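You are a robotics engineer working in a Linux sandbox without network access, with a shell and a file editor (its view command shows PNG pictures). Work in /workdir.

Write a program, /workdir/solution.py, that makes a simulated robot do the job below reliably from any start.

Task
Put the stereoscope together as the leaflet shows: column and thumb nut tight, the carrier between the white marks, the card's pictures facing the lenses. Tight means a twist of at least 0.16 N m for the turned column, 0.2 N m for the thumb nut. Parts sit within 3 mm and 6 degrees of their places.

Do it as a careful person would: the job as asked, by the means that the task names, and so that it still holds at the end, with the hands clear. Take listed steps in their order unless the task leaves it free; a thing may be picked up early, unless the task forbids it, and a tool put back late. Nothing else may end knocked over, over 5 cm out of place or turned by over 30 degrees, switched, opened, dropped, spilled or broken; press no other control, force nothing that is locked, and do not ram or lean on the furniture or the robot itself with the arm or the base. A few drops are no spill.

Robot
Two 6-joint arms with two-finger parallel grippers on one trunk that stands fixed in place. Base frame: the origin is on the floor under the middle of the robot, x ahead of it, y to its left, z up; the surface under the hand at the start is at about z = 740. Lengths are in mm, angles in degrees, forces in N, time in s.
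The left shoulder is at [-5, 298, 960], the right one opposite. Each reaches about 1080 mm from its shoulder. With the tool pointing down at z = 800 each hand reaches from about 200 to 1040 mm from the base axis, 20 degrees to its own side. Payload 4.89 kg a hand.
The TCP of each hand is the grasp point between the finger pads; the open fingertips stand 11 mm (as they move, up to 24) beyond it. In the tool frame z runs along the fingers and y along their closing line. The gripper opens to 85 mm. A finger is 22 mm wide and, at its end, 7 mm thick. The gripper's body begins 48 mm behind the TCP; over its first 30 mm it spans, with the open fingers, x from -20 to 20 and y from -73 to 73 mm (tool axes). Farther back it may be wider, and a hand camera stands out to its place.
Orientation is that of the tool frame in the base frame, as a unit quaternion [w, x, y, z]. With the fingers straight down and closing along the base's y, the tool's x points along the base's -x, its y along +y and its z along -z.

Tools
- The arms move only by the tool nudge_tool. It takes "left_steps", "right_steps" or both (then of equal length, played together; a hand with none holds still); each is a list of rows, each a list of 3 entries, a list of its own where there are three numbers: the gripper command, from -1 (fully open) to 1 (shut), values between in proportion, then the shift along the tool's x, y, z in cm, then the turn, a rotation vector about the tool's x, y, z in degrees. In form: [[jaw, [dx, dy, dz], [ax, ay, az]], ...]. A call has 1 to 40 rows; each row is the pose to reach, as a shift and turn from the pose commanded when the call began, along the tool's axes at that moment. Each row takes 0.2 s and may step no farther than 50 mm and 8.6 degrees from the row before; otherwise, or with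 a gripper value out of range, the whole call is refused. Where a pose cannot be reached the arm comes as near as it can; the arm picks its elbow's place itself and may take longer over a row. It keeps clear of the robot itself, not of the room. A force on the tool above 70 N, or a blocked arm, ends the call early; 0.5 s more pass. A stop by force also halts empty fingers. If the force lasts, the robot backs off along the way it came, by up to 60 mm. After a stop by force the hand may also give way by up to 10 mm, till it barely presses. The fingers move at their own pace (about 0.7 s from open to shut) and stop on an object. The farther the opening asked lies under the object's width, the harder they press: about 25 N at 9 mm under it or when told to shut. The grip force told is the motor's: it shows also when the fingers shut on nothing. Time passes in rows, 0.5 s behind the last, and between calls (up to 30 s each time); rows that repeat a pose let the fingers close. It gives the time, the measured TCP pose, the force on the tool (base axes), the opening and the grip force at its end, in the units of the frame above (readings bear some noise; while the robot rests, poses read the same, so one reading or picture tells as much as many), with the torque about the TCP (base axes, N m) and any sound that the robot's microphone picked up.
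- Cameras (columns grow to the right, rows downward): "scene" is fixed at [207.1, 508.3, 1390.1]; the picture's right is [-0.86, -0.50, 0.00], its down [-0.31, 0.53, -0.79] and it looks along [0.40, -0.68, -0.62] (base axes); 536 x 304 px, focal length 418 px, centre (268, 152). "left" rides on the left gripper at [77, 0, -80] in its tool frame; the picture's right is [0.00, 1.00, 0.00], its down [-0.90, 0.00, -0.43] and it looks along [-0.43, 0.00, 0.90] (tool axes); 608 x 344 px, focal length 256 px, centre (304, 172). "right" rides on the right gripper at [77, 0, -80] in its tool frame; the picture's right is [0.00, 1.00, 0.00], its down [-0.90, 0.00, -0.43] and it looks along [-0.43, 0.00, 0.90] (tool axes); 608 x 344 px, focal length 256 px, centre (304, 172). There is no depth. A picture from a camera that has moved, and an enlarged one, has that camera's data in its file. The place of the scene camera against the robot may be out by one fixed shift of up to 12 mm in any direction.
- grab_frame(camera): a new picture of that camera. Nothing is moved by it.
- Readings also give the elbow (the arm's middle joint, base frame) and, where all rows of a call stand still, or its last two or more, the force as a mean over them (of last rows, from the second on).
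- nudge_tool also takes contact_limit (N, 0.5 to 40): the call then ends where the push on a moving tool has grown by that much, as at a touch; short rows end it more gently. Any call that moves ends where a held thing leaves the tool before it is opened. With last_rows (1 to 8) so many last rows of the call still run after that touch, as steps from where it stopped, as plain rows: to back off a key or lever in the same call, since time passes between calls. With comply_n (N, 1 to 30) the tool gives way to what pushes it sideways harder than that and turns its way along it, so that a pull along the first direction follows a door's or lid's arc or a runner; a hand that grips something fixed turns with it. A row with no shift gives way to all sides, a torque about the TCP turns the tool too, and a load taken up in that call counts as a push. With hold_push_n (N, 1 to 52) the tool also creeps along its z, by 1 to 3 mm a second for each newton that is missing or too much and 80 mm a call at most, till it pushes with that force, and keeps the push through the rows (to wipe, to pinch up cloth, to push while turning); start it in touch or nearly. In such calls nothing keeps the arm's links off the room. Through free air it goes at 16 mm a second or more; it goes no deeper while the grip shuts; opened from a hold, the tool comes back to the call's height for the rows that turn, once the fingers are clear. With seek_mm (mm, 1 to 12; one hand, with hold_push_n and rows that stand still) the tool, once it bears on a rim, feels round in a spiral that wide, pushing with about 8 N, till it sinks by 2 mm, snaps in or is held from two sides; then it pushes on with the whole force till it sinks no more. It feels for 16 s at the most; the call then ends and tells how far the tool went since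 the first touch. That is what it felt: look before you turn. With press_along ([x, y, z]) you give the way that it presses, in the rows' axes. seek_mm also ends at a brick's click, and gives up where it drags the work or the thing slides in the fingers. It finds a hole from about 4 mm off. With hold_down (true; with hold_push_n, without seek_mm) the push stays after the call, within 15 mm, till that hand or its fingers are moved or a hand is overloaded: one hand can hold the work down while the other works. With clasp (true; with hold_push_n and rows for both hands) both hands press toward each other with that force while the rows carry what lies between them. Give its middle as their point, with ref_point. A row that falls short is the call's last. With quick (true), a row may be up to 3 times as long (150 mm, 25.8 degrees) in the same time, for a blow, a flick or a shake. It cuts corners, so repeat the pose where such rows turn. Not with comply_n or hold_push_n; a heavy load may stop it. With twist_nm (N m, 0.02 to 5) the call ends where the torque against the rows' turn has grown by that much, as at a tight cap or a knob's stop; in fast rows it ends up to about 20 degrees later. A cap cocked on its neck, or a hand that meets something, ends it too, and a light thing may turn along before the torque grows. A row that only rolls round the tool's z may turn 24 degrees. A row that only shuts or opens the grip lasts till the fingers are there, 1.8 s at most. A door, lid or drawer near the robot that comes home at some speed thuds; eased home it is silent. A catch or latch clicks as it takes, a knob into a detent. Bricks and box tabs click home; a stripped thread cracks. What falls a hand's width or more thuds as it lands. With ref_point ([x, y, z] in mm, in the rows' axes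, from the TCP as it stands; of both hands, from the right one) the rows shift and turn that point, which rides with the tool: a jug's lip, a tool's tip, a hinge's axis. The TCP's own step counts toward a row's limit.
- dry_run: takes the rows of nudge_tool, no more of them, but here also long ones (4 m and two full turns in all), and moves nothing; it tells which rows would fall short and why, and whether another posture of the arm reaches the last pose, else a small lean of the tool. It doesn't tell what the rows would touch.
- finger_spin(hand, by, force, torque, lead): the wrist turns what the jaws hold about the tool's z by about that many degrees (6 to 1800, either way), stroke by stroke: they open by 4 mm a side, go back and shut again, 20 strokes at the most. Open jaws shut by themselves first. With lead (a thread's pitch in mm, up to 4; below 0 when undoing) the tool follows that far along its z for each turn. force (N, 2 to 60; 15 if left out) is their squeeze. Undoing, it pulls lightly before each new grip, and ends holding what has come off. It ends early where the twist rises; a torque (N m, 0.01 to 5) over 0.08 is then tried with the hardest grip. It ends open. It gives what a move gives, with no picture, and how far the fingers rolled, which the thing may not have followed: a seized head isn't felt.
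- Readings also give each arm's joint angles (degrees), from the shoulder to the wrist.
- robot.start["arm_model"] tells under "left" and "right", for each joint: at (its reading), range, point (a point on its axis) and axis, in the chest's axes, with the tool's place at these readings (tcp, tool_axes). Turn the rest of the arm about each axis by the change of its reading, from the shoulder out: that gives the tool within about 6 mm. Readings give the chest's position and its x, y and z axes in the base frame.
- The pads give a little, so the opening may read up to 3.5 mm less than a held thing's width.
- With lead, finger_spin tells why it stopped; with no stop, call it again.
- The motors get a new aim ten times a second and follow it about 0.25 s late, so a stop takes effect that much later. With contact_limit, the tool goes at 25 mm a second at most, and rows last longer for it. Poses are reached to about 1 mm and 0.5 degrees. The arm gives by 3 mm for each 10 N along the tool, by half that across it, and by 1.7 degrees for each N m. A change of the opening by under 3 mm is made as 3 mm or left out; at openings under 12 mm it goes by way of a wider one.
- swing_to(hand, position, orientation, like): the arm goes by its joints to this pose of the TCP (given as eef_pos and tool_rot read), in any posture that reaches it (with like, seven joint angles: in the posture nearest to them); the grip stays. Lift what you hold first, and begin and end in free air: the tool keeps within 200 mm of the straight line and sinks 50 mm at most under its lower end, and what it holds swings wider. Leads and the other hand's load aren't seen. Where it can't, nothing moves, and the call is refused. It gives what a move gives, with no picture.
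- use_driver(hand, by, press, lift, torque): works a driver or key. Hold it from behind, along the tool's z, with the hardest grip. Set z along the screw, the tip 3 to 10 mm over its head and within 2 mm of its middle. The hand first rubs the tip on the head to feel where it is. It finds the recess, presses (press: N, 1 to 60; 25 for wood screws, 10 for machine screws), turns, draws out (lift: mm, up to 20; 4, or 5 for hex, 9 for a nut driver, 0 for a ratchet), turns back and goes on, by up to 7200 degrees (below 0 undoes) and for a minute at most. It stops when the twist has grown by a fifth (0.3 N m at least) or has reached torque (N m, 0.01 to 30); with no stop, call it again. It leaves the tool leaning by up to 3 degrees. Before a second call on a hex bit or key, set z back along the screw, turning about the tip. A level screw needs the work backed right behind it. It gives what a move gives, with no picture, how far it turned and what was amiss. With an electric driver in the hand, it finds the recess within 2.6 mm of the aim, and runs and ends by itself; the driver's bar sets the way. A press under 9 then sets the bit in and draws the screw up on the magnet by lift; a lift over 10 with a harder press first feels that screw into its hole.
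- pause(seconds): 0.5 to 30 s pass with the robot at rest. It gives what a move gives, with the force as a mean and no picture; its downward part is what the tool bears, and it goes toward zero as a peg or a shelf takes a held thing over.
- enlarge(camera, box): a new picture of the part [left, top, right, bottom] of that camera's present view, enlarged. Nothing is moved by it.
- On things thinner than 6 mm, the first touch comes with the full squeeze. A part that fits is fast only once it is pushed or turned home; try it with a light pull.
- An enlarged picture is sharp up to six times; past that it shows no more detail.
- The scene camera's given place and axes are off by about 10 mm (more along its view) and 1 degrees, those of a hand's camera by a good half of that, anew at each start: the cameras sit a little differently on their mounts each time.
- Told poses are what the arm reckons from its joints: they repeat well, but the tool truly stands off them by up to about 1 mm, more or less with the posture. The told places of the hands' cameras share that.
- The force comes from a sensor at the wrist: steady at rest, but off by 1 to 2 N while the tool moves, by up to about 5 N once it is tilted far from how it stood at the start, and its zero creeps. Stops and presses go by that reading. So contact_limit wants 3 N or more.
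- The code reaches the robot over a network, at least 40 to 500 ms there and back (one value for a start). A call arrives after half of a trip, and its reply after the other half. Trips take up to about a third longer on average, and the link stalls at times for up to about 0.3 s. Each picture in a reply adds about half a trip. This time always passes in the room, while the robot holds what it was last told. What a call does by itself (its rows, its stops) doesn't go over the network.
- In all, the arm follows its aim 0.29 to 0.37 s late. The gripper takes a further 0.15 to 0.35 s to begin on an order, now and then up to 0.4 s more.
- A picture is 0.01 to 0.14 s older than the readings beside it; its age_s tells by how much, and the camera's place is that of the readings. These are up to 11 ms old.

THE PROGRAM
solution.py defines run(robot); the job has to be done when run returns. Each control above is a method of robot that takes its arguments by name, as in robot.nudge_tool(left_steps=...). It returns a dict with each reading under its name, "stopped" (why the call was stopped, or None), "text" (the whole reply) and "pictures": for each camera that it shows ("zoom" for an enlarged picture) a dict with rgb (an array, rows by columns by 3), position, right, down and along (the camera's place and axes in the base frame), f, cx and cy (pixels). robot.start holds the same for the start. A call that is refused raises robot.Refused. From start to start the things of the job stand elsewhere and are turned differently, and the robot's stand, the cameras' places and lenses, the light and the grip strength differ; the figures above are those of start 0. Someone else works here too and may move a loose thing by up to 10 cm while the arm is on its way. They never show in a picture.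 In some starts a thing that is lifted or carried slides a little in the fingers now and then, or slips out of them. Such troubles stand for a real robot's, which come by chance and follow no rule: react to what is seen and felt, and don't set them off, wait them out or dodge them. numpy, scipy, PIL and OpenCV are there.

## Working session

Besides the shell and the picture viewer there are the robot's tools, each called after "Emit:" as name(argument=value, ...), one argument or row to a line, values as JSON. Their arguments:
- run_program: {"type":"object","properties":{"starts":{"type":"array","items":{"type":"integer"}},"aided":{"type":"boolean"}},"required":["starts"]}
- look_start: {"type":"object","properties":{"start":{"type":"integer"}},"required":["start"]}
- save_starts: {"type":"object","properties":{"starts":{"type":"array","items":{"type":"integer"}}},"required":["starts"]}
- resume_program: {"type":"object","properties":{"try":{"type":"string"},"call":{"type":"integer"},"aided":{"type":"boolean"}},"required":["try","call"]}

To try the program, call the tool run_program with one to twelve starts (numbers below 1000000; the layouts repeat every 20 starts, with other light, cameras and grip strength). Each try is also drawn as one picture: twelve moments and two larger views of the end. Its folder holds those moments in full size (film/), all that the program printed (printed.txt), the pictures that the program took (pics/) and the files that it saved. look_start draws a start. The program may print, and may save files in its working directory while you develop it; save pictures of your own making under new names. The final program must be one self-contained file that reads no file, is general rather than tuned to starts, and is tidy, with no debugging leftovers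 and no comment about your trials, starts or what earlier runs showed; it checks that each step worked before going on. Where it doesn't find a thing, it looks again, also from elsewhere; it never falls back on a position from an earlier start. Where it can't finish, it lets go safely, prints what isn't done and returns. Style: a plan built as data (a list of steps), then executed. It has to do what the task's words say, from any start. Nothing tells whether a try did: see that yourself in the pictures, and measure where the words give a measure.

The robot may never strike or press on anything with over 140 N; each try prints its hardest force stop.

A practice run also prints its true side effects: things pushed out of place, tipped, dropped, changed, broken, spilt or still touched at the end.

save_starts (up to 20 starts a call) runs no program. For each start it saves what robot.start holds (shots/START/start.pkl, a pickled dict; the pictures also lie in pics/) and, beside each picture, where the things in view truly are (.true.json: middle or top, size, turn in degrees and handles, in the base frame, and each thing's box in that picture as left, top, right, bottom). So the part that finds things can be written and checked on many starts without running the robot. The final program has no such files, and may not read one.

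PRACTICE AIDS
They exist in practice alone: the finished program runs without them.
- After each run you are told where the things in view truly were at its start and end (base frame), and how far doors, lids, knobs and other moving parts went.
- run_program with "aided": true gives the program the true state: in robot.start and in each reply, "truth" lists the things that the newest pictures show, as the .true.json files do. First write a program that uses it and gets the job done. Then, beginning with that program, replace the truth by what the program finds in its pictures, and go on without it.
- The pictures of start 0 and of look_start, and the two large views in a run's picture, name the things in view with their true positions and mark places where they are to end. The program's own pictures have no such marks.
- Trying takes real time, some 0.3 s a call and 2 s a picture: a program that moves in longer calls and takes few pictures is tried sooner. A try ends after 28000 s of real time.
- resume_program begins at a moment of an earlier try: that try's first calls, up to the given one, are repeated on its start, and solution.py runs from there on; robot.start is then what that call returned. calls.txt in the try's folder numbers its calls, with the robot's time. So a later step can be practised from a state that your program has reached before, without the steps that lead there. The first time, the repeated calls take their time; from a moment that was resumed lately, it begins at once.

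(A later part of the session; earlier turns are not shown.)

```bash
cd /workdir; cat dev/src/50_bench.py
```

```text
# ----------------------------------------------------------------------------------------------------------------
# Looking, moving, taking and setting down
# ----------------------------------------------------------------------------------------------------------------

GRIPPED = (0.3, 0.4, 0.3, 0.8, 0.15, 0.8)
SLID = (2, 0.4, 4, 0.8, 2.5, 0.8)


def sights(body, near=None, radius=45.0):
    """Points just off a body's upper skin: all over it, or round a place."""
    shape = body.shape
    points, normals = apply(body.pose, shape.skin + shape.skin_normals), shape.skin_normals @ body.pose[2, :3]
    keep = (normals > -0.5) & (near is None or norm(points[:, :2] - near[:2], axis=1) < radius)
    return points[keep][::1 + keep.sum() // 120]


def confirm(body, views, spread, reach=6.0):
    """Fits a body to close views, of which the newest must show it too; it is an error if it is not there."""
    before = body.pose
    if locate(body, views, spread, reach) < 0.4 or edge_share(body, views[-1:]) < 0.27:
        body.pose = before
        raise Trouble(f'the {body.kind} is not where it was')


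class Bench:
    """The two arms at the table."""

    def __init__(self, robot):
        self.link = Link(robot)
        self.right, self.left = Arm(self.link, 'right'), Arm(self.link, 'left')
        self.room = Room([self.right, self.left])
        self.bodies = self.room.bodies

    def go(self, arm, goals, **options):
        """Takes the tool to the first of the goals to which there is a free way."""
        for goal in goals:
            if max(gap(arm.pose, goal)) < 1.5:
                return
            route = self.room.route(arm, goal)
            if route:
                arm.move(route + [goal], quick=arm.load is None, **options)
                if gap(arm.pose, goal)[0] > 6:
                    raise Trouble(f'the {arm.side} arm fell short')
                return
        raise Trouble(f'there is no free way for the {arm.side} arm')

    def park(self, arm):
        if gap(arm.pose, PARKED[arm.side])[0] > 20:
            self.go(arm, [PARKED[arm.side]])

    def travel(self, arm, goals):
        """Moves one arm, with the other one parked."""
        self.park(self.room.other(arm))
        self.go(arm, goals)

    def picture(self, arm, points=None, margin=8.0):
        """A view of the points, or a whole one, from where the hand is."""
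        if points is not None:
            points = np.vstack([points + (a * margin, b * margin, 0) for a in SIDES for b in SIDES])
        if arm.load:
            arm.load.body.pose = arm.pose @ arm.load.grip
        return arm.picture([replace(b) if arm.load and b is arm.load.body else b for b in self.bodies.values()], points)

    def look_round(self, arm, points, count, earlier=(), margin=12.0):
        """Views of the points from that many sides, other than those of the earlier tool poses."""
        views = []
        for _ in range(count):
            poses = self.room.viewpoints(arm, points, list(earlier) + [view.tool for view in views])
            self.travel(arm, itertools.islice(poses, 8))
            views.append(self.picture(arm, points, margin))
        return views

    def calibrate(self, arm):
        """Finds how a camera sits, from the finger pads at two openings, before another background if need be."""
        for bearing in (0, 40, -40):
            self.travel(arm, [shift(450, PARKED[arm.side][1, 3] / 2, 1100) @ turn(z=bearing) @ DOWN])
            pads, fits = [], []
            for opening in (70, 30):
                arm.set_fingers(opening)
                body = Body(pad_shape(arm.opening), np.eye(4))
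                view = arm.picture([], apply(arm.pose, [c + (0, s * 12, s * 8) for c in body.shape.corners for s in SIDES]))
                pads.append(Guess(body, [view.without(view.screens[-1]).from_tool()], (0.02, 0.05, 0.05, 0.02, 0.02, 0.02)))
            for start in itertools.product((0, -6, 6, -12, 12), (0, -6, 6), (0, -11, 11)):
                arm.mount.pose = shift(*start)
                fits.append((min(fit(pads, (7, 4, 2.5, 1.5, 0.8), arm.mount)), arm.mount.pose))
            arm.mount.pose = max(fits, key=lambda f: f[0])[1]
            if min(fit(pads, (3, 2, 1, 0.7), arm.mount)) > 0.55:
                arm.pads = pads
                return
        raise Trouble(f'the {arm.side} camera does not show the finger pads clearly')

    @staticmethod
    def fit_in_hand(arm, view, start, spread, reach=0.0):
        """The share of the held part's outline that a view shows near a pose in the hand, and the pose it has there."""
        part = replace(arm.load.body, pose=start)
        guess = Guess(part, [view.from_tool()], spread, shift(z=fingertip(arm.opening) - 6))
        if reach:
            guess.search(reach, 5, (0, 2, 4))
        return fit([guess], (2.0, 1.2, 0.8))[0], part.pose

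    def check_grip(self, arm, near):
        """Looks at the held part near a pose of it, and follows it if it has slid."""
        load, pads = arm.load, shift(z=fingertip(arm.opening) - 6)
        self.travel(arm, itertools.islice(self.room.showing_places(arm, near @ inv(load.grip)), 4))
        view = self.picture(arm, sights(replace(load.body, pose=arm.pose @ load.grip)))
        if not arm.holds():
            raise Trouble(f'the {load.body.kind} has slipped out of the fingers')
        del view.screens[:-1]
        share, seen = self.fit_in_hand(arm, view, load.seen, SLID)
        for swing in (0, 8, -8, 16, -16, 24, -24):
            start = pads @ turn(y=swing) @ inv(pads) @ load.seen
            other = self.fit_in_hand(arm, view, start, np.multiply(SLID, (3, 1, 3, 1, 3, 1)), 12)
            share, seen = other if other[0] > share + 0.04 else (share, seen)
            if share > 0.9 * load.share:
                break
        if share < 0.55 * load.share:
            raise Trouble(f'the {load.body.kind} does not show in the fingers as it should')
        if max(gap(seen, load.seen)) > 1.5 and share > self.fit_in_hand(arm, view, load.seen, GRIPPED)[0] + 0.03:
            load.grip, load.seen = seen @ inv(load.seen) @ load.grip, seen

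    def take(self, part, grasp, views, spread):
        """Closes the fingers on a part; it is looked at again over it and when the fingers stand round it."""
        arm, hold, part.pose = grasp.arm, grasp.hold, grasp.start
        self.room.tried[arm, hold, grasp.lean] += 1
        self.travel(arm, [straightened(part.pose) @ grasp.tool @ shift(z=-Room.HOVER)])
        arm.set_fingers(hold.approach)
        views = views + [self.picture(arm, sights(part))]
        confirm(part, views, spread, 4)
        goal = straightened(part.pose) @ grasp.tool
        near = goal @ shift(z=-hold.reach - 10)
        arm.move(between(arm.pose, near, 8) + between(near, goal, 2.5) + [goal], contact_limit=5)
        arm.settle(goal)
        views.append(self.picture(arm, sights(part)))
        confirm(part, views, spread, 2)
        part.pose, free = straightened(part.pose), arm.weigh()
        arm.set_fingers(0)
        if not max(0.9, hold.width - 5) < arm.opening < hold.width + 4:
            raise Trouble(f'the fingers did not close on the {part.kind}')
        view = self.picture(arm, sights(part))
        miss = to_vector(inv(part.pose @ grasp.tool) @ view.tool) * (1, 0, 1, 0, 1, 0)
        arm.load = Load(part, hold, part.pose, free, inv(grasp.tool @ from_vector(miss)))
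        arm.load.share, arm.load.seen = self.fit_in_hand(arm, view.without(part), arm.load.grip, SLID)

    @staticmethod
    def lift(arm, height):
        arm.move(between(arm.pose, raised(arm.pose, height), 8) + [raised(arm.pose, height)])

    def lift_off(self, arm, height):
        """Lifts the part that was just gripped; if anything hangs on it, both go back down."""
        start, kind = arm.pose, arm.load.body.kind
        self.lift(arm, height)
        if arm.weigh() - arm.load.free > (2.3 if kind in SLOTS else 4.0):
            arm.play(between(arm.pose, start, 2), contact_limit=6)
            self.release(arm, arm.load.hold.approach)
            raise Trouble(f'something hangs on the {kind}')

    @staticmethod
    def lower(arm, seat, depth):
        """Lowers the held part by depth onto its seat, until it touches; returns how far above the seat it is."""
        top = min(depth + 5, max(depth, arm.height_over(seat)) + 3)
        start = raised(seat, top) @ inv(arm.load.grip)
        arm.move(between(arm.pose, start, 4, 2) + [start], contact_limit=8)
        arm.settle(start, arm.load.grip)
        middle = np.linspace(depth - 5, 4, int(max(0, np.ceil((depth - 9) / 2.3))))
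        heights = np.minimum.accumulate(np.r_[np.arange(top - 1, depth - 4.5, -1), middle, np.arange(3, -6, -1)])
        arm.play([raised(start, height - top) for height in heights], contact_limit=3.5)
        return arm.height_over(seat)

    def insert(self, arm, seat, depth, slack, sideways=0.0):
        """Tries the held part on its seat, then a little to either side, then by feel; tells whether it went in."""
        across, closing = (unit(arm.pose[:3, axis] * (1, 1, 0)) for axis in (0, 1))
        for offset in (0, 0.9, -0.9, 1.8, -1.8, 0):
            height = self.lower(arm, shift(*offset * across + sideways * closing) @ seat, depth)
            if height < max(slack, depth - 7):
                break
        return height < min(slack, 3) or (height < slack and depth < 13) or self.feel(arm, seat) < slack

    @staticmethod
    def feel(arm, seat):
        """Feels round for the way in; returns how far above the seat the held part is then."""
        arm.play([arm.pose] * 2, hold_push_n=6, seek_mm=3, press_along=(-UP @ arm.pose[:3, :3]).tolist())
        return arm.height_over(seat)

    @staticmethod
    def release(arm, opening):
        """Opens the fingers and draws them back."""
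        if arm.load:
            arm.load.body.pose, arm.load = arm.pose @ arm.load.grip, None
        arm.set_fingers(opening)
        away = arm.pose @ shift(z=-Room.HOVER)
        arm.move(between(arm.pose, away, 15) + [away])

    def set_down(self, arm, pose):
        """Stands the held part at a pose on the table or in a slot of the holder."""
        self.check_grip(arm, raised(pose, 30))
        self.travel(arm, [raised(pose, 30) @ inv(arm.load.grip)])
        if pose[2, 3] > TABLE + 3 and pose[2, 2] > 0.9:
            self.insert(arm, pose, 10, 5)
        else:
            self.lower(arm, pose, 5)
        self.release(arm, arm.load.hold.approach)

    def let_go(self, arm):
        """Frees a hand after a mishap: what it still holds goes back to where it was, or down where the hand is."""
        try:
            if arm.load and arm.holds():
                self.lift(arm, max(5.0, min(70.0, TABLE + 230 - (arm.pose @ arm.load.grip)[2, 3])))
                self.set_down(arm, arm.load.origin)
                return
        except Trouble:
            if arm.load and arm.holds():
                floor = raised(arm.pose, TABLE - 3 - placed(arm.pose, arm.cargo)[:, 2].min())
                arm.play(between(arm.pose, floor, 4), contact_limit=4)
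        arm.load = None
        if self.room.clearance(placed(arm.pose, hand_balls(round(arm.opening))), self.room.others()) < 20:
            self.release(arm, min(WIDEST, max(arm.aim, arm.opening + 12) if arm.aim < 1 else arm.aim))

    def screw(self, arm, seat, twist, rolls):
        """Turns the held part clockwise, stroke by stroke, until it takes the twist and a margin.

        The margin is cut each time that the fingers slip round the part first.
        """
        part, hold, height = arm.load.body, arm.load.hold, arm.height_over(seat)
        part.pose, arm.load = levelled(arm.pose @ arm.load.grip, seat[2, 3]), None
        low = (part.pose @ hold.tool(0, 1))[:3, 3]
        centre, zero = apply(inv(arm.pose), np.r_[low[:2], arm.pose[2, 3]]), arm.twist
        margins, most = [0.07, 0.06, 0.04, 0.02], 0.0

        def stroke(by, pace, **options):
            count = int(np.ceil(by / pace))
            rows = [(0, 0, 0, 0, 0, by * i / count) for i in range(1, count + 1)]
            return arm.send(rows, ref_point=centre.tolist(), **options)['stopped']

        for _ in range(5 + int((max(height, 0) + 3) / PITCH * 360 / (rolls[1] - rolls[0] - 25))):
            start = arm.roll(arm.pose)
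            snug = most > 0.12 or stroke(max(5.0, rolls[1] - 25 - start), 23.5 if height > 2.2 else 12,
                                         hold_push_n=6, twist_nm=0.14) or arm.twist - zero > 0.1
            for _ in range(min(20, int((rolls[1] - arm.roll(arm.pose)) / 3))) if snug else ():
                stroke(3, 3)
                most = max(most, arm.twist - zero)
                if most >= twist + margins[0]:
                    return
            margins = margins[1:] if most > 0.12 else margins
            if not margins:
                break
            height = max(0.0, height - (arm.roll(arm.pose) - start) / 360 * PITCH)
            arm.aim, by = hold.width + 9, rolls[0] - arm.roll(arm.pose)
            count, rise = int(np.ceil(abs(by) / 23.5)), (inv(arm.commanded) @ arm.pose)[2, 3]
            arm.send([np.zeros(6)] + [(0, 0, rise, 0, 0, by * i / count) for i in range(count + 1)])
            zero, centre = arm.twist, np.zeros(3)
            arm.move([arm.rolled(low + UP * height, -UP, arm.roll(arm.pose))] * 2, opening=0)
            if arm.opening < hold.width - 5:
                raise Trouble(f'the {part.kind} has come off its thread')
        raise Trouble(f'the {part.kind} does not get tight')
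```

```bash
cd /workdir; cat dev/src/60_job.py
```

```text
# ----------------------------------------------------------------------------------------------------------------
# The job
# ----------------------------------------------------------------------------------------------------------------

# Rounds of places (x, y, bearing) from which the table is looked over; the later ones are for what is still missing.
LOOKOUTS = [[(450, -150, 0), (450, -350, 0), (700, -320, 0), (790, -280, -20), (720, -250, -90), (720, -20, 60),
             (620, 150, -80), (450, 60, 0)],
            [(420, -60, -100), (400, -280, 100), (560, -380, -50), (600, -200, 120), (800, -120, 0), (700, 100, 20)]]
LARGEST_FIRST = ['foot', 'holder', 'leaflet', 'rail', 'hood', 'nut', 'column', 'carrier', 'board', 'fin', 'card',
                 'lens 1', 'lens 2']
ATTEMPTS = 5


class Job(Bench):
    """Carries out the plan, and keeps track of the steps that are done."""

    def __init__(self, robot):
        super().__init__(robot)
        self.done, self.bearing = [], None

    def seat(self, step):
        return seat_of(step, self.bodies, self.bearing)

    def survey(self):
        """Finds everything that is not yet fitted, and the foot with what is."""
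        if not self.right.pads:
            wall = Scan([self.right.first_view]).wall()
            self.room.wall = wall + 10 if wall else min(-500.0, self.right.pose[1, 3] - 90)
            self.calibrate(self.right)
        fitted = [name for name in STEPS if STEPS[name] in self.done or self.is_up(STEPS[name])]
        missing, views = [name for name in LARGEST_FIRST if name not in fitted], []
        for lookouts in LOOKOUTS:
            self.right.set_fingers(0)
            for x, y, bearing in lookouts:
                self.travel(self.right, [shift(x - back, y + back, 1100) @ turn(z=bearing) @ DOWN for back in (0, 60, 120)])
                views.append(self.picture(self.right))
            scan = Scan(views)
            self.room.wall = scan.wall() or self.room.wall
            for name in list(missing):
                if self.find(name, views, scan, fitted, missing):
                    missing.remove(name)
            if not self.room.fences:
                guesses = [Guess(body, views, standing(body)) for body in self.bodies.values() if body.kind != 'leaflet']
                fit(self.right.pads + guesses, (3, 2, 1.2), self.right.mount)
            if not missing:
                break
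        if 'leaflet' in self.bodies and not self.room.fences:
            self.room.fence_in()
        pending = next((step for step in PLAN if step not in self.done), None)
        if pending and missing == [pending.part] and pending.part in self.bodies:
            self.bodies[pending.part].pose = self.seat(pending)
        elif missing:
            raise Trouble('not found: ' + ', '.join(missing))

    def find(self, name, views, scan, fitted, missing):
        """Searches the views for one thing, and notes where it is; tells whether it was found."""
        kind, earlier = name.split()[0], self.bodies.get(name)
        known = [body for other, body in self.bodies.items() if other not in missing]
        solid = [body for body in known if not (kind == 'foot' or (kind in SLOTS and body.kind == 'holder'))]

        def allowed(body):
            points = body.balls()
            return (points[:, 1].min() > self.room.wall - 10 and points[:, 0].max() < 1200
                    and (kind != 'leaflet' or points[:, 0].min() > 700) and not any(overlap(body, b) for b in solid))

        for view in views:
            view.screens[:-1] = known
        expected = ([earlier.pose] if earlier else []) + self.slots(kind, known)
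        body = search(kind, views, scan, allowed, [p for p in expected if allowed(Body(SHAPES[kind], p))])
        if body is None:
            return False
        self.bodies[name] = body
        if name == 'foot' and earlier and apart(body.pose, earlier.pose) > 3:
            self.move_along(fitted, shift(*(body.pose - earlier.pose)[:2, 3]))
        if name == 'foot' and 'rail' in fitted:
            self.follow_rail(views)
        return True

    def slots(self, kind, others):
        """The poses in the holder that are meant for such a part and are free."""
        if kind not in SLOTS or 'holder' not in self.bodies:
            return []
        poses = [self.bodies['holder'].pose @ t @ shift(*slot) for t in likenesses('holder') for slot in SLOTS[kind]]
        return [pose for pose in poses if all(apart(pose, body.pose) > 60 for body in others if body.kind in SLOTS)]

    def move_along(self, names, change):
        for name in names:
            self.bodies[name].pose = change @ self.bodies[name].pose

    def follow_rail(self, views):
        """Finds which way the rail points on the column, and turns what stands on it along."""
        rail, axis = self.bodies['rail'], self.bodies['column'].pose
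        scan = Scan(views, axis[:2, 3] - 200, axis[:2, 3] + 200, seat_height('rail'))
        near = itertools.islice((body for _, body in scan.places('rail') if apart(body.pose, axis) < 35), 3)
        bearings = [heading(body.pose[:3, 0]) + side for body in near for side in (0, 180)] + [heading(rail.pose[:3, 0])]
        trials = [replace(rail, pose=seat_of(STEPS['rail'], self.bodies, bearing)) for bearing in bearings]
        views = [view.without(rail) for view in views]
        share, best = max(((locate(trial, views, MOUNTED, 5), trial) for trial in trials), key=lambda r: r[0])
        if share < 0.4:
            raise Trouble('the rail does not show on the column')
        self.move_along([step.part for step in PLAN[1:] if step in self.done and step.part != 'rail'],
                        best.pose @ inv(rail.pose))
        rail.pose, self.bearing = best.pose, heading(best.pose[:3, 0])

    def choose_bearing(self):
        """The way the rail is to point so that every part can be put on with the least trouble."""

        def cost(bearing):
            bodies, total = {name: replace(body) for name, body in self.bodies.items()}, 0.0
            for step in PLAN[1:]:
                part, seat = bodies[step.part], seat_of(step, bodies, bearing)
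                others = [body for body in bodies.values() if body is not part] + self.room.fences
                fixed = [bodies[name] for name in ('leaflet', 'holder', 'card') if bodies[name] is not part]
                grasp = self.room.grasp(part, [seat], step.rise, others)
                detour = grasp or self.room.grasp(part, [seat], step.rise, others, start=seat)
                total += grasp.cost if grasp else detour.cost + 4 if detour else 50
                total += max(0.0, 38 - self.room.clearance(part.balls(seat), fixed)) / 4
                way_up = np.vstack([part.balls(raised(part.pose, height)) for height in (60, 100, 140)])
                total += 3 * (self.room.clearance(way_up, [b for b in others if b.pose[2, 3] > TABLE + 90]) < 20)
                if step.part == 'nut':
                    bodies['rail'].pose = bodies['rail'].pose @ turn(z=-8)
                part.pose = seat
            return total

        costs = np.array([cost(bearing) for bearing in range(0, 360, 20)])
        return 20.0 * np.argmin(costs + 0.3 * np.minimum(np.roll(costs, 1) + np.roll(costs, -1), 60))

    def is_up(self, step):
        """Whether the step's part was last seen at its place, well seated or not."""
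        if not {step.part, step.base} <= self.bodies.keys() or (step.base in STEPS and STEPS[step.base] not in self.done):
            return False
        pose = self.bodies[step.part].pose
        return apart(pose, self.bodies[step.base].pose @ shift(*step.seat)) < 25 and pose[2, 3] > seat_height(step.part) - 8

    def own_seat(self, step):
        """The seat of a part that is up, turned like the part as far as that makes no difference."""
        pose = self.bodies[step.part].pose
        seat = seat_of(step, self.bodies, heading(pose[:3, 0]))
        if step.twist:
            return shift(*seat[:3, 3]) @ turn(z=heading(pose[:3, 0]))
        return min((seat @ t for t in likenesses(self.bodies[step.part].kind)), key=lambda other: gap(pose, other)[1])

    def fits(self, step, slack=2.4):
        distance, twist = gap(self.own_seat(step), self.bodies[step.part].pose)
        return distance < slack and twist < 4.5

    def observe(self, step, views):
        """Finds how a part that is up sits, with more views if these leave doubt; tells whether it is there at all."""
        part = self.bodies[step.part]
        for more in (0, 2):
            added = self.look_round(self.right, sights(part), more, [view.tool for view in views[-2:]])
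            views = views + added
            seen = [view.without(part) for view in added or views]
            find = examine(replace(part, pose=self.own_seat(step)), seen, MOUNTED, 2)
            other = examine(part, seen, FREE, 8)
            find = other if other.edges > find.edges + 0.08 else find
            if find.likely and (more or max(gap(find.body.pose, self.own_seat(step))) < 2):
                part.pose = find.body.pose
                return True
        return False

    def look_at_base(self, step):
        """Measures the part on which the step's part is to sit; returns the views."""
        base, spot = self.bodies[step.base], self.seat(step)[:3, 3]
        base.pose = levelled(base.pose, seat_height(step.base))
        first = step.base == 'foot'
        views = self.look_round(self.right, sights(base, spot, 50 if step.base == 'rail' else 110), 3 if first else 2)
        confirm(base, views, STANDING if first else MOUNTED)
        if first:
            fit(self.right.pads + [Guess(base, views, STANDING)], (1.5, 1, 0.7), self.right.mount)
        return views

    def look_at_part(self, part, grasp, spread):
        """Measures a part before it is taken, from another side than the hand will come; returns the views."""
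        if not grasp.arm.pads:
            self.calibrate(grasp.arm)
        views = self.look_round(grasp.arm, sights(part), 1, [grasp.start @ grasp.tool])
        find = examine(part, views, spread, 8)
        if not find.likely:
            views += self.look_round(grasp.arm, sights(part), 1, [views[0].tool], margin=25)
            find = examine(part, views, spread, 16)
        if not find.likely:
            raise Trouble(f'the {part.kind} is not where it was')
        part.pose = find.body.pose
        return views

    def fetch(self, step, plan, spread):
        """Takes the step's part in the way that plan() gives, planning anew if the part has moved; returns the grasp."""
        part = self.bodies[step.part]
        for _ in range(3):
            grasp, before = plan(), part.pose
            if grasp is None:
                break
            views = self.look_at_part(part, grasp, spread)
            if max(gap(before, part.pose)) < 3.5:
                self.take(part, replace(grasp, start=part.pose @ inv(before) @ grasp.start), views, spread)
                return grasp
        raise Trouble(f'there is no way to take the {part.kind}')

    def stages(self, step):
        """Poses to which the step's part can be brought now, and from which it takes the fewest moves to its seat."""
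        part, others = self.bodies[step.part], self.room.others(self.bodies[step.part])
        ground = self.room.open_ground(part)
        upright, *lying = ([ground @ turn(z=yaw) @ rest for yaw in range(0, 360, 30)] for rest in rests(part.kind))
        places = self.slots(part.kind, others) or upright[:max(1, 12 // TURNS.get(part.kind, 1))]
        places = [p for p in places if self.room.grasp(part, [self.seat(step)], step.rise, others, start=p)]
        if self.room.grasp(part, places, 30, others, fitting=False) is None:
            places = [p for p in sum(lying, []) if self.room.grasp(part, places, 30, others, fitting=False, start=p)]
        return places

    def restage(self, step):
        """Moves a part that lies badly, or out of the right arm's reach, toward where it can be taken for fitting."""
        part, places = self.bodies[step.part], self.stages(step)
        grasp = self.fetch(step, lambda: self.room.grasp(part, places, 30, self.room.others(part), fitting=False),
                           standing(part))
        self.lift_off(grasp.arm, 30)
        self.set_down(grasp.arm, grasp.end)
        part.pose = grasp.end

    def put_in(self, step, end, views):
        """Carries the held part over its seat, looks at both, and lowers it until it is in."""
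        arm, part, base = self.right, self.right.load.body, self.bodies[step.base]
        relative = inv(base.pose) @ end
        witness = self.bodies['foot'] if step.base == 'column' else base
        spread, around = (STANDING, 60) if witness.kind == 'foot' else (MOUNTED, 70)
        for sideways in (0, 0.6, -0.6):
            waiting = base.pose @ shift(step.berth, 0, step.rise) @ relative
            self.check_grip(arm, waiting)
            if step.twist and angle(arm.load.grip[:3, 2], -UP) > 2.5:
                raise Trouble(f'the {part.kind} has tilted in the fingers')
            self.go(arm, [waiting @ inv(arm.load.grip)], contact_limit=6)
            views = views + [self.picture(arm, sights(witness, end[:3, 3], around))]
            confirm(witness, views, spread, 2)
            seat = levelled(base.pose @ relative, end[2, 3])
            if self.room.room_at(arm, seat @ inv(arm.load.grip), arm.opening, self.room.others()) < 0:
                raise Trouble(f'the {part.kind} has slid too far in the fingers')
            if self.insert(arm, seat, step.depth, step.slack, sideways):
                return
            self.lift(arm, step.rise - arm.height_over(seat))
        raise Trouble(f'the {part.kind} does not go in')

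    def perform(self, step):
        """One step of the plan, from wherever its part is."""
        arm, part, views = self.right, self.bodies[step.part], self.look_at_base(step)
        up = self.is_up(step)
        if up and not self.observe(step, views):
            del self.bodies[step.part]
            raise Trouble(f'the {part.kind} is not on the {step.base}')
        seated = up and (self.fits(step, step.slack) if step.twist else self.fits(step))
        if seated and not step.twist:
            return

        def plan():
            return self.room.grasp(part, [self.seat(step)], step.rise, self.room.others(part))

        for _ in range(2):
            if plan() is None:
                self.restage(step)
        grasp = self.fetch(step, plan, FREE if up else standing(part))
        end, rolls = grasp.end, None
        if step.twist:
            position = (end @ grasp.tool)[:3, 3]
            rolls = self.room.rolls(arm, position, grasp.hold.width + 9, self.room.others())
            end = arm.rolled(position, -UP, rolls[0]) @ inv(grasp.tool)
        if not seated:
            self.lift_off(arm, step.rise)
            self.put_in(step, end, views)
        if step.twist:
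            self.screw(arm, end, step.twist, rolls)
        self.release(arm, grasp.hold.approach)
        self.check(step)

    def check(self, step):
        """Looks whether the part that was just let go sits as it should."""
        part = self.bodies[step.part]
        if not self.observe(step, [self.picture(self.right, sights(part))]):
            raise Trouble(f'the {part.kind} does not show on the {step.base}')
        if not self.fits(step):
            raise Trouble(f'the {part.kind} does not sit well')
        if step.part == 'nut':
            self.follow_rail(self.look_round(self.right, sights(self.bodies['rail']), 2, margin=50))

    def inspect(self):
        """Looks the whole stereoscope over, and takes back the steps whose parts do not sit as they should."""
        views = []
        for names, count in ((('hood', 'board', 'fin', 'nut'), 2), (('carrier', 'card'), 2), (('card',), 1)):
            views += self.look_round(self.right, np.vstack([sights(self.bodies[name]) for name in names]), count)
        confirm(self.bodies['rail'], views, MOUNTED)
        self.done = PLAN[:3] + [step for step in PLAN[3:] if self.observe(step, views) and self.fits(step)]

    def work(self):
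        """Goes through the plan; after a mishap it frees the hands, finds everything anew and goes on."""
        mishaps, surveyed, inspections = collections.Counter(), False, 0
        while True:
            step = next((step for step in PLAN if step not in self.done), None)
            try:
                if not surveyed:
                    for arm in self.room.arms if mishaps else ():
                        self.let_go(arm)
                    self.survey()
                    surveyed = True
                if step:
                    if step.part == 'rail' and not self.is_up(step):
                        self.bearing = self.choose_bearing()
                    self.perform(step)
                    self.done.append(step)
                    self.room.tried.clear()
                elif inspections < 2:
                    self.inspect()
                    inspections += 2 if len(self.done) == len(PLAN) else 1
                else:
                    return
            except Trouble as trouble:
                print(f'{step.part if step else "inspection"}: {trouble}')
                mishaps[step], surveyed = mishaps[step] + 1, False
                if mishaps[step] >= ATTEMPTS:
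                    return

    def finish(self):
        """Clears the hands away and tells how far the job got."""
        for arm in self.room.arms:
            with contextlib.suppress(Trouble):
                self.let_go(arm)
            with contextlib.suppress(Trouble):
                self.park(arm)
        left = [step.part for step in PLAN if step not in self.done]
        print('Not done: ' + ', '.join(left) if left else 'The stereoscope is put together.')


def run(robot):
    job = Job(robot)
    try:
        job.work()
    finally:
        job.finish()
```

```bash
cd /workdir; cat dev/harness.py dev/mk.py dev/fk.sh dev/e9.py dev/ed.py; ls dev
```

```text
# ---- development harness ----
import pickle, time, os
from PIL import Image
np.set_printoptions(precision=2,suppress=True,linewidth=170)
_print=print; LOGF=open('log.txt','w')
def log(*a): _print(*a,file=LOGF,flush=True)
def print(*a): _print(*a); log('####',*a)
def overlay(view,bodies,label=''):
    im=(255*(view.rgb/255.)**0.7).astype(np.uint8)
    for b in bodies:
        t=Trace(view,b,1.0)
        if not t.count: continue
        m,tr=t.match(np.zeros(t.count),max(.5,1/t.scale))
        for p,w in zip(t.pixels,tr/t.weight):
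            cv2.circle(im,tuple(int(round(v*16)) for v in p),12,(0,255,0) if w>.4 else (255,0,255),-1,cv2.LINE_AA,4)
    im=im[::-1,::-1].copy(); cv2.putText(im,label,(3,14),0,0.5,(255,255,0),1)
    return im
COUNT=[0,0]; QUIET=[0]
def _save(view,body,share):
    COUNT[0]+=1; Image.fromarray(overlay(view,[body],f'{COUNT[0]} c{COUNT[1]} {body.kind} {share:.2f}')).save(f'fit{COUNT[0]:03d}.jpg',quality=88); return f'#{COUNT[0]}'
TRUTH=[[]]
TNAME={'foot':'iron foot','rail':'slide rail','hood':'eye hood','board':'lens board','lens':'framed lens','fin':'dividing fin','carrier':'card carrier','card':'stereo card','column':'turned column','nut':'thumb nut','holder':'slotted holder','leaflet':'leaflet'}
def _true(b):
    ts=[t for t in TRUTH[0] if t['name']==TNAME[b.kind]]
    return min(ts,key=lambda t:norm(b.middle-t['centre'])) if ts else None
def _at(b):
    t=_true(b); return f'at={b.pose[:3,3].round(1)} yaw={heading(b.pose[:3,0]):.1f} tilt={angle(b.pose[:3,2],UP):.1f}'+(f" ERR={(b.middle-t['centre']).round(1)} T{t['yaw']:.0f}/{t['tilt']}" if t else '')
def _inhand(arm):
    b=replace(arm.load.body,pose=arm.pose@arm.load.grip); t=_true(b)
    return f" TRUE-in-tool={apply(inv(arm.pose),t['centre']).round(1)} est={apply(arm.load.grip,b.shape.middle).round(1)} T{t['yaw']:.0f}/{t['tilt']} est{heading(b.pose[:3,0]):.0f}/{angle(b.pose[:3,2],UP):.0f}" if t else ''
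_confirm=confirm
def confirm(body,views,spread,reach=6.0):
    old=body.pose
    try: _confirm(body,views,spread,reach)
    finally:
        a,b=edge_share(body,views),edge_share(body,views[-1:]); log(f'  confirm{_save(views[-1],body,b)} {body.kind} n={len(views)} {a:.2f} last={b:.2f} d={to_vector(inv(old)@body.pose).round(1)} {_at(body)}')
_examine=examine
def examine(body,views,spread,reach=5.0,**k):
    f=_examine(body,views,spread,reach,**k)
    log(f'  examine{_save(views[-1].without(body),f.body,f.edges) if len(views)<6 else ""} {body.kind} n={len(views)} e={f.edges:.2f} c={f.colours:.2f}{f" facing={facing(f.body,[v.without(body) for v in views]):.2f}" if body.kind=="card" else ""} d={to_vector(inv(body.pose)@f.body.pose).round(1)} {_at(f.body)}'); return f
_cg=Bench.check_grip
def _check_grip(self,arm,near):
    old=arm.load.seen
    try: return _cg(self,arm,near)
    finally:
        v=LAST[0].from_tool(); v.screens=v.screens[-1:]; b=replace(arm.load.body,pose=arm.load.seen); sh=edge_share(b,[v])
        log(f'  grip{_save(v,b,sh)} {b.kind} share={sh:.2f}/{arm.load.share:.2f} change={to_vector(inv(old)@arm.load.seen).round(1)} seen-grip={to_vector(inv(arm.load.grip)@arm.load.seen).round(1)}'+_inhand(arm))
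Bench.check_grip=_check_grip
def _wrap(cls,name,show):
    f=getattr(cls,name); static=isinstance(cls.__dict__[name],staticmethod)
    def g(*a,**k):
        t=time.process_time(); r=f(*a,**k); log(f'  {name}:',show(r,*a),f'cpu={time.process_time()-t:.1f}' if time.process_time()-t>2 else ''); return r
    setattr(cls,name,staticmethod(g) if static else g)
_wrap(Bench,'lower',lambda r,arm,seat,d:f'{r:.1f} {to_vector(inv(seat)@arm.pose@arm.load.grip).round(1)}')
_wrap(Bench,'feel',lambda r,arm,seat:f'{r:.1f} {to_vector(inv(seat)@arm.pose@arm.load.grip).round(1)}')
_wrap(Bench,'take',lambda r,s,p,g,*a:f'{g.arm.side} {g.hold.point} reach {g.hold.reach} lean {angle(g.tool[:3,2],-UP):.0f} cost {g.cost:.2f} opening {g.arm.opening} share {g.arm.load.share:.2f}'+_inhand(g.arm))
_wrap(Bench,'calibrate',lambda r,s,a:f'{a.side} {to_vector(a.mount.pose)} {[round(edge_share(g.body,g.views),2) for g in a.pads]}')
_wrap(Job,'survey',lambda r,s:f'wall {s.room.wall} mount {to_vector(s.right.mount.pose)}')
_wrap(Job,'choose_bearing',lambda r,s:r)
_wrap(Job,'follow_rail',lambda r,s,v:_at(s.bodies['rail']))
_wrap(Job,'fits',lambda r,s,st,*a:f'{st.part} {r} {to_vector(inv(s.own_seat(st))@s.bodies[st.part].pose).round(1)}')
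_wrap(Arm,'weigh',lambda r,*a:r)
_wrap(Room,'rolls',lambda r,*a:r)
_call=Link.call
def _logged(self,control,**k):
    r=_call(self,control,**k); COUNT[1]+=1; TRUTH[0]=r.get('truth') or TRUTH[0]
    if control not in('enlarge','grab_frame'):
        side='left' if 'left_steps' in k or k.get('hand')=='left' else 'right'
        opt={a:b for a,b in k.items() if not a.endswith('_steps') and a not in('ref_point','press_along')}
        extra=[l for l in r['text'].split('\n') if any(w in l.lower() for w in('sound','thud','click','crack','heard'))]
        log(f"    call{COUNT[1]} t={r['time_s']} {side[0]} {'' if control=='nudge_tool' else control} {opt} pos={r[side+'_eef_pos']} F={r[side+'_wrist_force']} T={r[side+'_ft_torque'][2]} o={r[side+'_opening']} {(r['stopped'] or '')[:90]} {extra or ''}")
    return r
Link.call=_logged
_picture=Arm.picture
def _lpic(self,*a,**k):
    v=LAST[0]=_picture(self,*a,**k); TCPS[COUNT[1]]=(self.side,v.tool,self.opening,v.mount.pose,v.mount.table); pickle.dump(TCPS,open('tcps.pkl','wb')); return v
LAST=[None]; TCPS={}; Arm.picture=_lpic
def snapshot(b,label):
    st=dict(start=dict(arm_model=b.link.robot.start['arm_model']),bodies={k:(v.kind,v.pose) for k,v in b.bodies.items()},wall=b.room.wall,back=b.room.back,fences=[f.pose for f in b.room.fences],count=list(COUNT),done=[s.part for s in b.done],bearing=b.bearing,
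        arms={a.side:dict(mount=a.mount.pose,table=a.mount.table,aim=a.aim,pads=bool(a.pads),load=a.load and dict(name=[k for k,v in b.bodies.items() if v is a.load.body][0],hold=HOLDS[a.load.body.kind].index(a.load.hold),rest=(a.load.origin,a.load.free,a.load.grip,a.load.seen,a.load.share))) for a in b.room.arms})
    pickle.dump(st,open(f'state_{COUNT[1]:03d}_{label.replace(" ","")}.pkl','wb'))
_perform=Job.perform
def _lperform(self,step):
    log('=====',step.part,'t',self.link.readings['time_s'],'call',COUNT[1]); snapshot(self,step.part)
    try: _perform(self,step)
    except Trouble: snapshot(self,'trouble'); raise
Job.perform=_lperform
_inspect=Job.inspect
def _linspect(self):
    log('===== inspect t',self.link.readings['time_s'],'call',COUNT[1]); snapshot(self,'inspect'); _inspect(self)
Job.inspect=_linspect
def restore(robot,blob):
    st=pickle.loads(blob); pic=dict(rgb=np.full((344,608,3),100,np.uint8),right=[0,1,0],down=[.9026,0,.4306],along=[.4306,0,-.9026],f=255.5,cx=304,cy=172)
    robot.start=dict(st['start'],**{k:v for k,v in robot.start.items() if k!='pictures'},pictures=dict(left=pic,right=pic))
    b=Job(robot); COUNT[:]=st['count']; b.room.wall,b.room.back,b.room.fences=st['wall'],st['back'],[Body(NEIGHBOURS,p) for p in st['fences']]
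    b.bodies.update({k:Body(SHAPES[kind],pose,kind) for k,(kind,pose) in st['bodies'].items()}); b.done=[STEPS[k] for k in st['done']]; b.bearing=st['bearing']
    for a in b.room.arms:
        s=st['arms'][a.side]; a.mount.pose,a.mount.table,a.aim=s['mount'],s['table'],s['aim']
        if s['pads']: a.pads=[Guess(Body(SHAPES['nut'],np.eye(4)),[],FREE)]
        if s['load']: p=b.bodies[s['load']['name']]; a.load=Load(p,HOLDS[p.kind][s['load']['hold']],*s['load']['rest'])
    return b
# mk.py [-o out] [experiment.py ...] [state.pkl]  -> solution.py ; mk.py final
import sys,glob,pickle
a=sys.argv[1:]; out='/workdir/solution.py'
if a[:1]==['-o']: out=a[1]; a=a[2:]
s=''.join(open(f).read() for f in sorted(glob.glob('/workdir/dev/src/[0-9]*.py')))
if a!=['final']:
    s+=open('/workdir/dev/harness.py').read()
    for f in a: s+=open(f).read() if f.endswith('.py') else f'\nBLOB={open(f,"rb").read()!r}\n'
open(out,'w').write(s); compile(s,'s','exec')
#!/bin/bash
# fk.sh layouts...  (two at a time)
cp /tmp/sol.py /tmp/sol_$$.py
printf '%s\n' "$@" | xargs -P ${P:-2} -I{} sh -c "rm -rf /tmp/fake{}; OMP_NUM_THREADS=1 timeout 1500 python3 /workdir/dev/fake.py {} /tmp/sol_$$.py > /tmp/f{}.txt 2>&1"
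for n in "$@"; do tail -n 12 /tmp/f$n.txt; done

def run(robot):
    b=Job(robot); arm=b.right; b.room.wall=-570
    b.park(b.left); b.go(arm,[shift(650,-250,1100)@DOWN]); b.picture(arm)
    def tr(kind): return [t for t in TRUTH[0] if t['name']==TNAME[kind]][0]
    def rel(kind):
        t=tr(kind); return f"t={b.link.readings['time_s']} in-tool={apply(inv(arm.pose),t['centre']).round(1)} yaw={t['yaw']} tilt={t['tilt']} o={arm.opening} f={b.link.readings['right_finger_force']}"
    for kind,hold,n in (('column',HOLDS['column'][0],7),('fin',replace(HOLDS['fin'][0],reach=20),7),('nut',HOLDS['nut'][0],7)):
        for i in range(n):
            t=tr(kind)
            if t['tilt']>10: print(kind,'fallen',t); break
            pose=shift(*t['centre'][:2],TABLE)@turn(z=t['yaw'] if kind=='fin' else 0)
            goal=min((pose@q@hold.tool(0,1) for q in (turn(),turn(z=180))),key=lambda p:abs(arm.roll(p)))
            top=goal@shift(z=-70)
            if i==0: arm.move(arm.swing(arm.pose,raised(top,100))+between(raised(top,100),top),opening=hold.approach,quick=True); b.picture(arm)
            arm.move(between(arm.pose,top)+between(top,goal,15)+[goal],opening=hold.approach)
            arm.set_fingers(0); print(kind,i,'grip',rel(kind)); z0=tr(kind)['centre'][2]-arm.pose[2,3]
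            up=raised(goal,110 if kind!='column' else 60); side=shift(0,-90 if kind=='nut' else 80,0)@up
            lost=False
            for a,c in ((goal,up),(up,side),(side,up),(up,side),(side,up)):
                r=arm.play(between(a,c,30)+[c]); print('    ',rel(kind),r['stopped'] or '')
                if r['stopped'] or arm.opening<1: lost=True; break
            if not lost:
                dz=z0-(tr(kind)['centre'][2]-arm.pose[2,3]); arm.play(between(arm.pose,raised(goal,dz+1),15)+[raised(goal,dz+.5)]*2)
            arm.set_fingers(hold.approach); arm.move(between(arm.pose,raised(arm.pose,50),25))
        arm.move(between(arm.pose,raised(arm.pose,100),40)); arm.move(arm.swing(arm.pose,shift(650,-250,1100)@DOWN),quick=True); b.picture(arm)
def edit(p,*pairs):
    p=p if p.startswith('/') else '/workdir/dev/src/'+p; s=open(p).read()
    for a,b in zip(pairs[::2],pairs[1::2]):
        assert a in s,(p,a); s=s.replace(a,b,1)
    open(p,'w').write(s)
_all.py
base.py
cal0.pkl
cal1.pkl
dims.py
e1.py
e2.py
e3.py
e4.py
e5.py
e6.py
e7.py
e8.py
e9.py
ed.py
fake.py
fk.sh
harness.py
log.sh
m.py
mk.py
mont.py
mounts.pkl
ortho.py
ov.py
ov0.png
ov1.png
ov2.png
ov3.png
ov4.png
r1.py
src
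t.png
t1.py
t2.png
t2.py
t3.png
t3.py
t4.py
t5.py
tools.py
truth0.json
truth1.json
truth10.json
truth11.json
truth12.json
truth13.json
truth14.json
truth15.json
truth16.json
truth18.json
truth19.json
truth2.json
truth3.json
truth4.json
truth5.json
truth6.json
truth7.json
truth8.json
truth9.json
```

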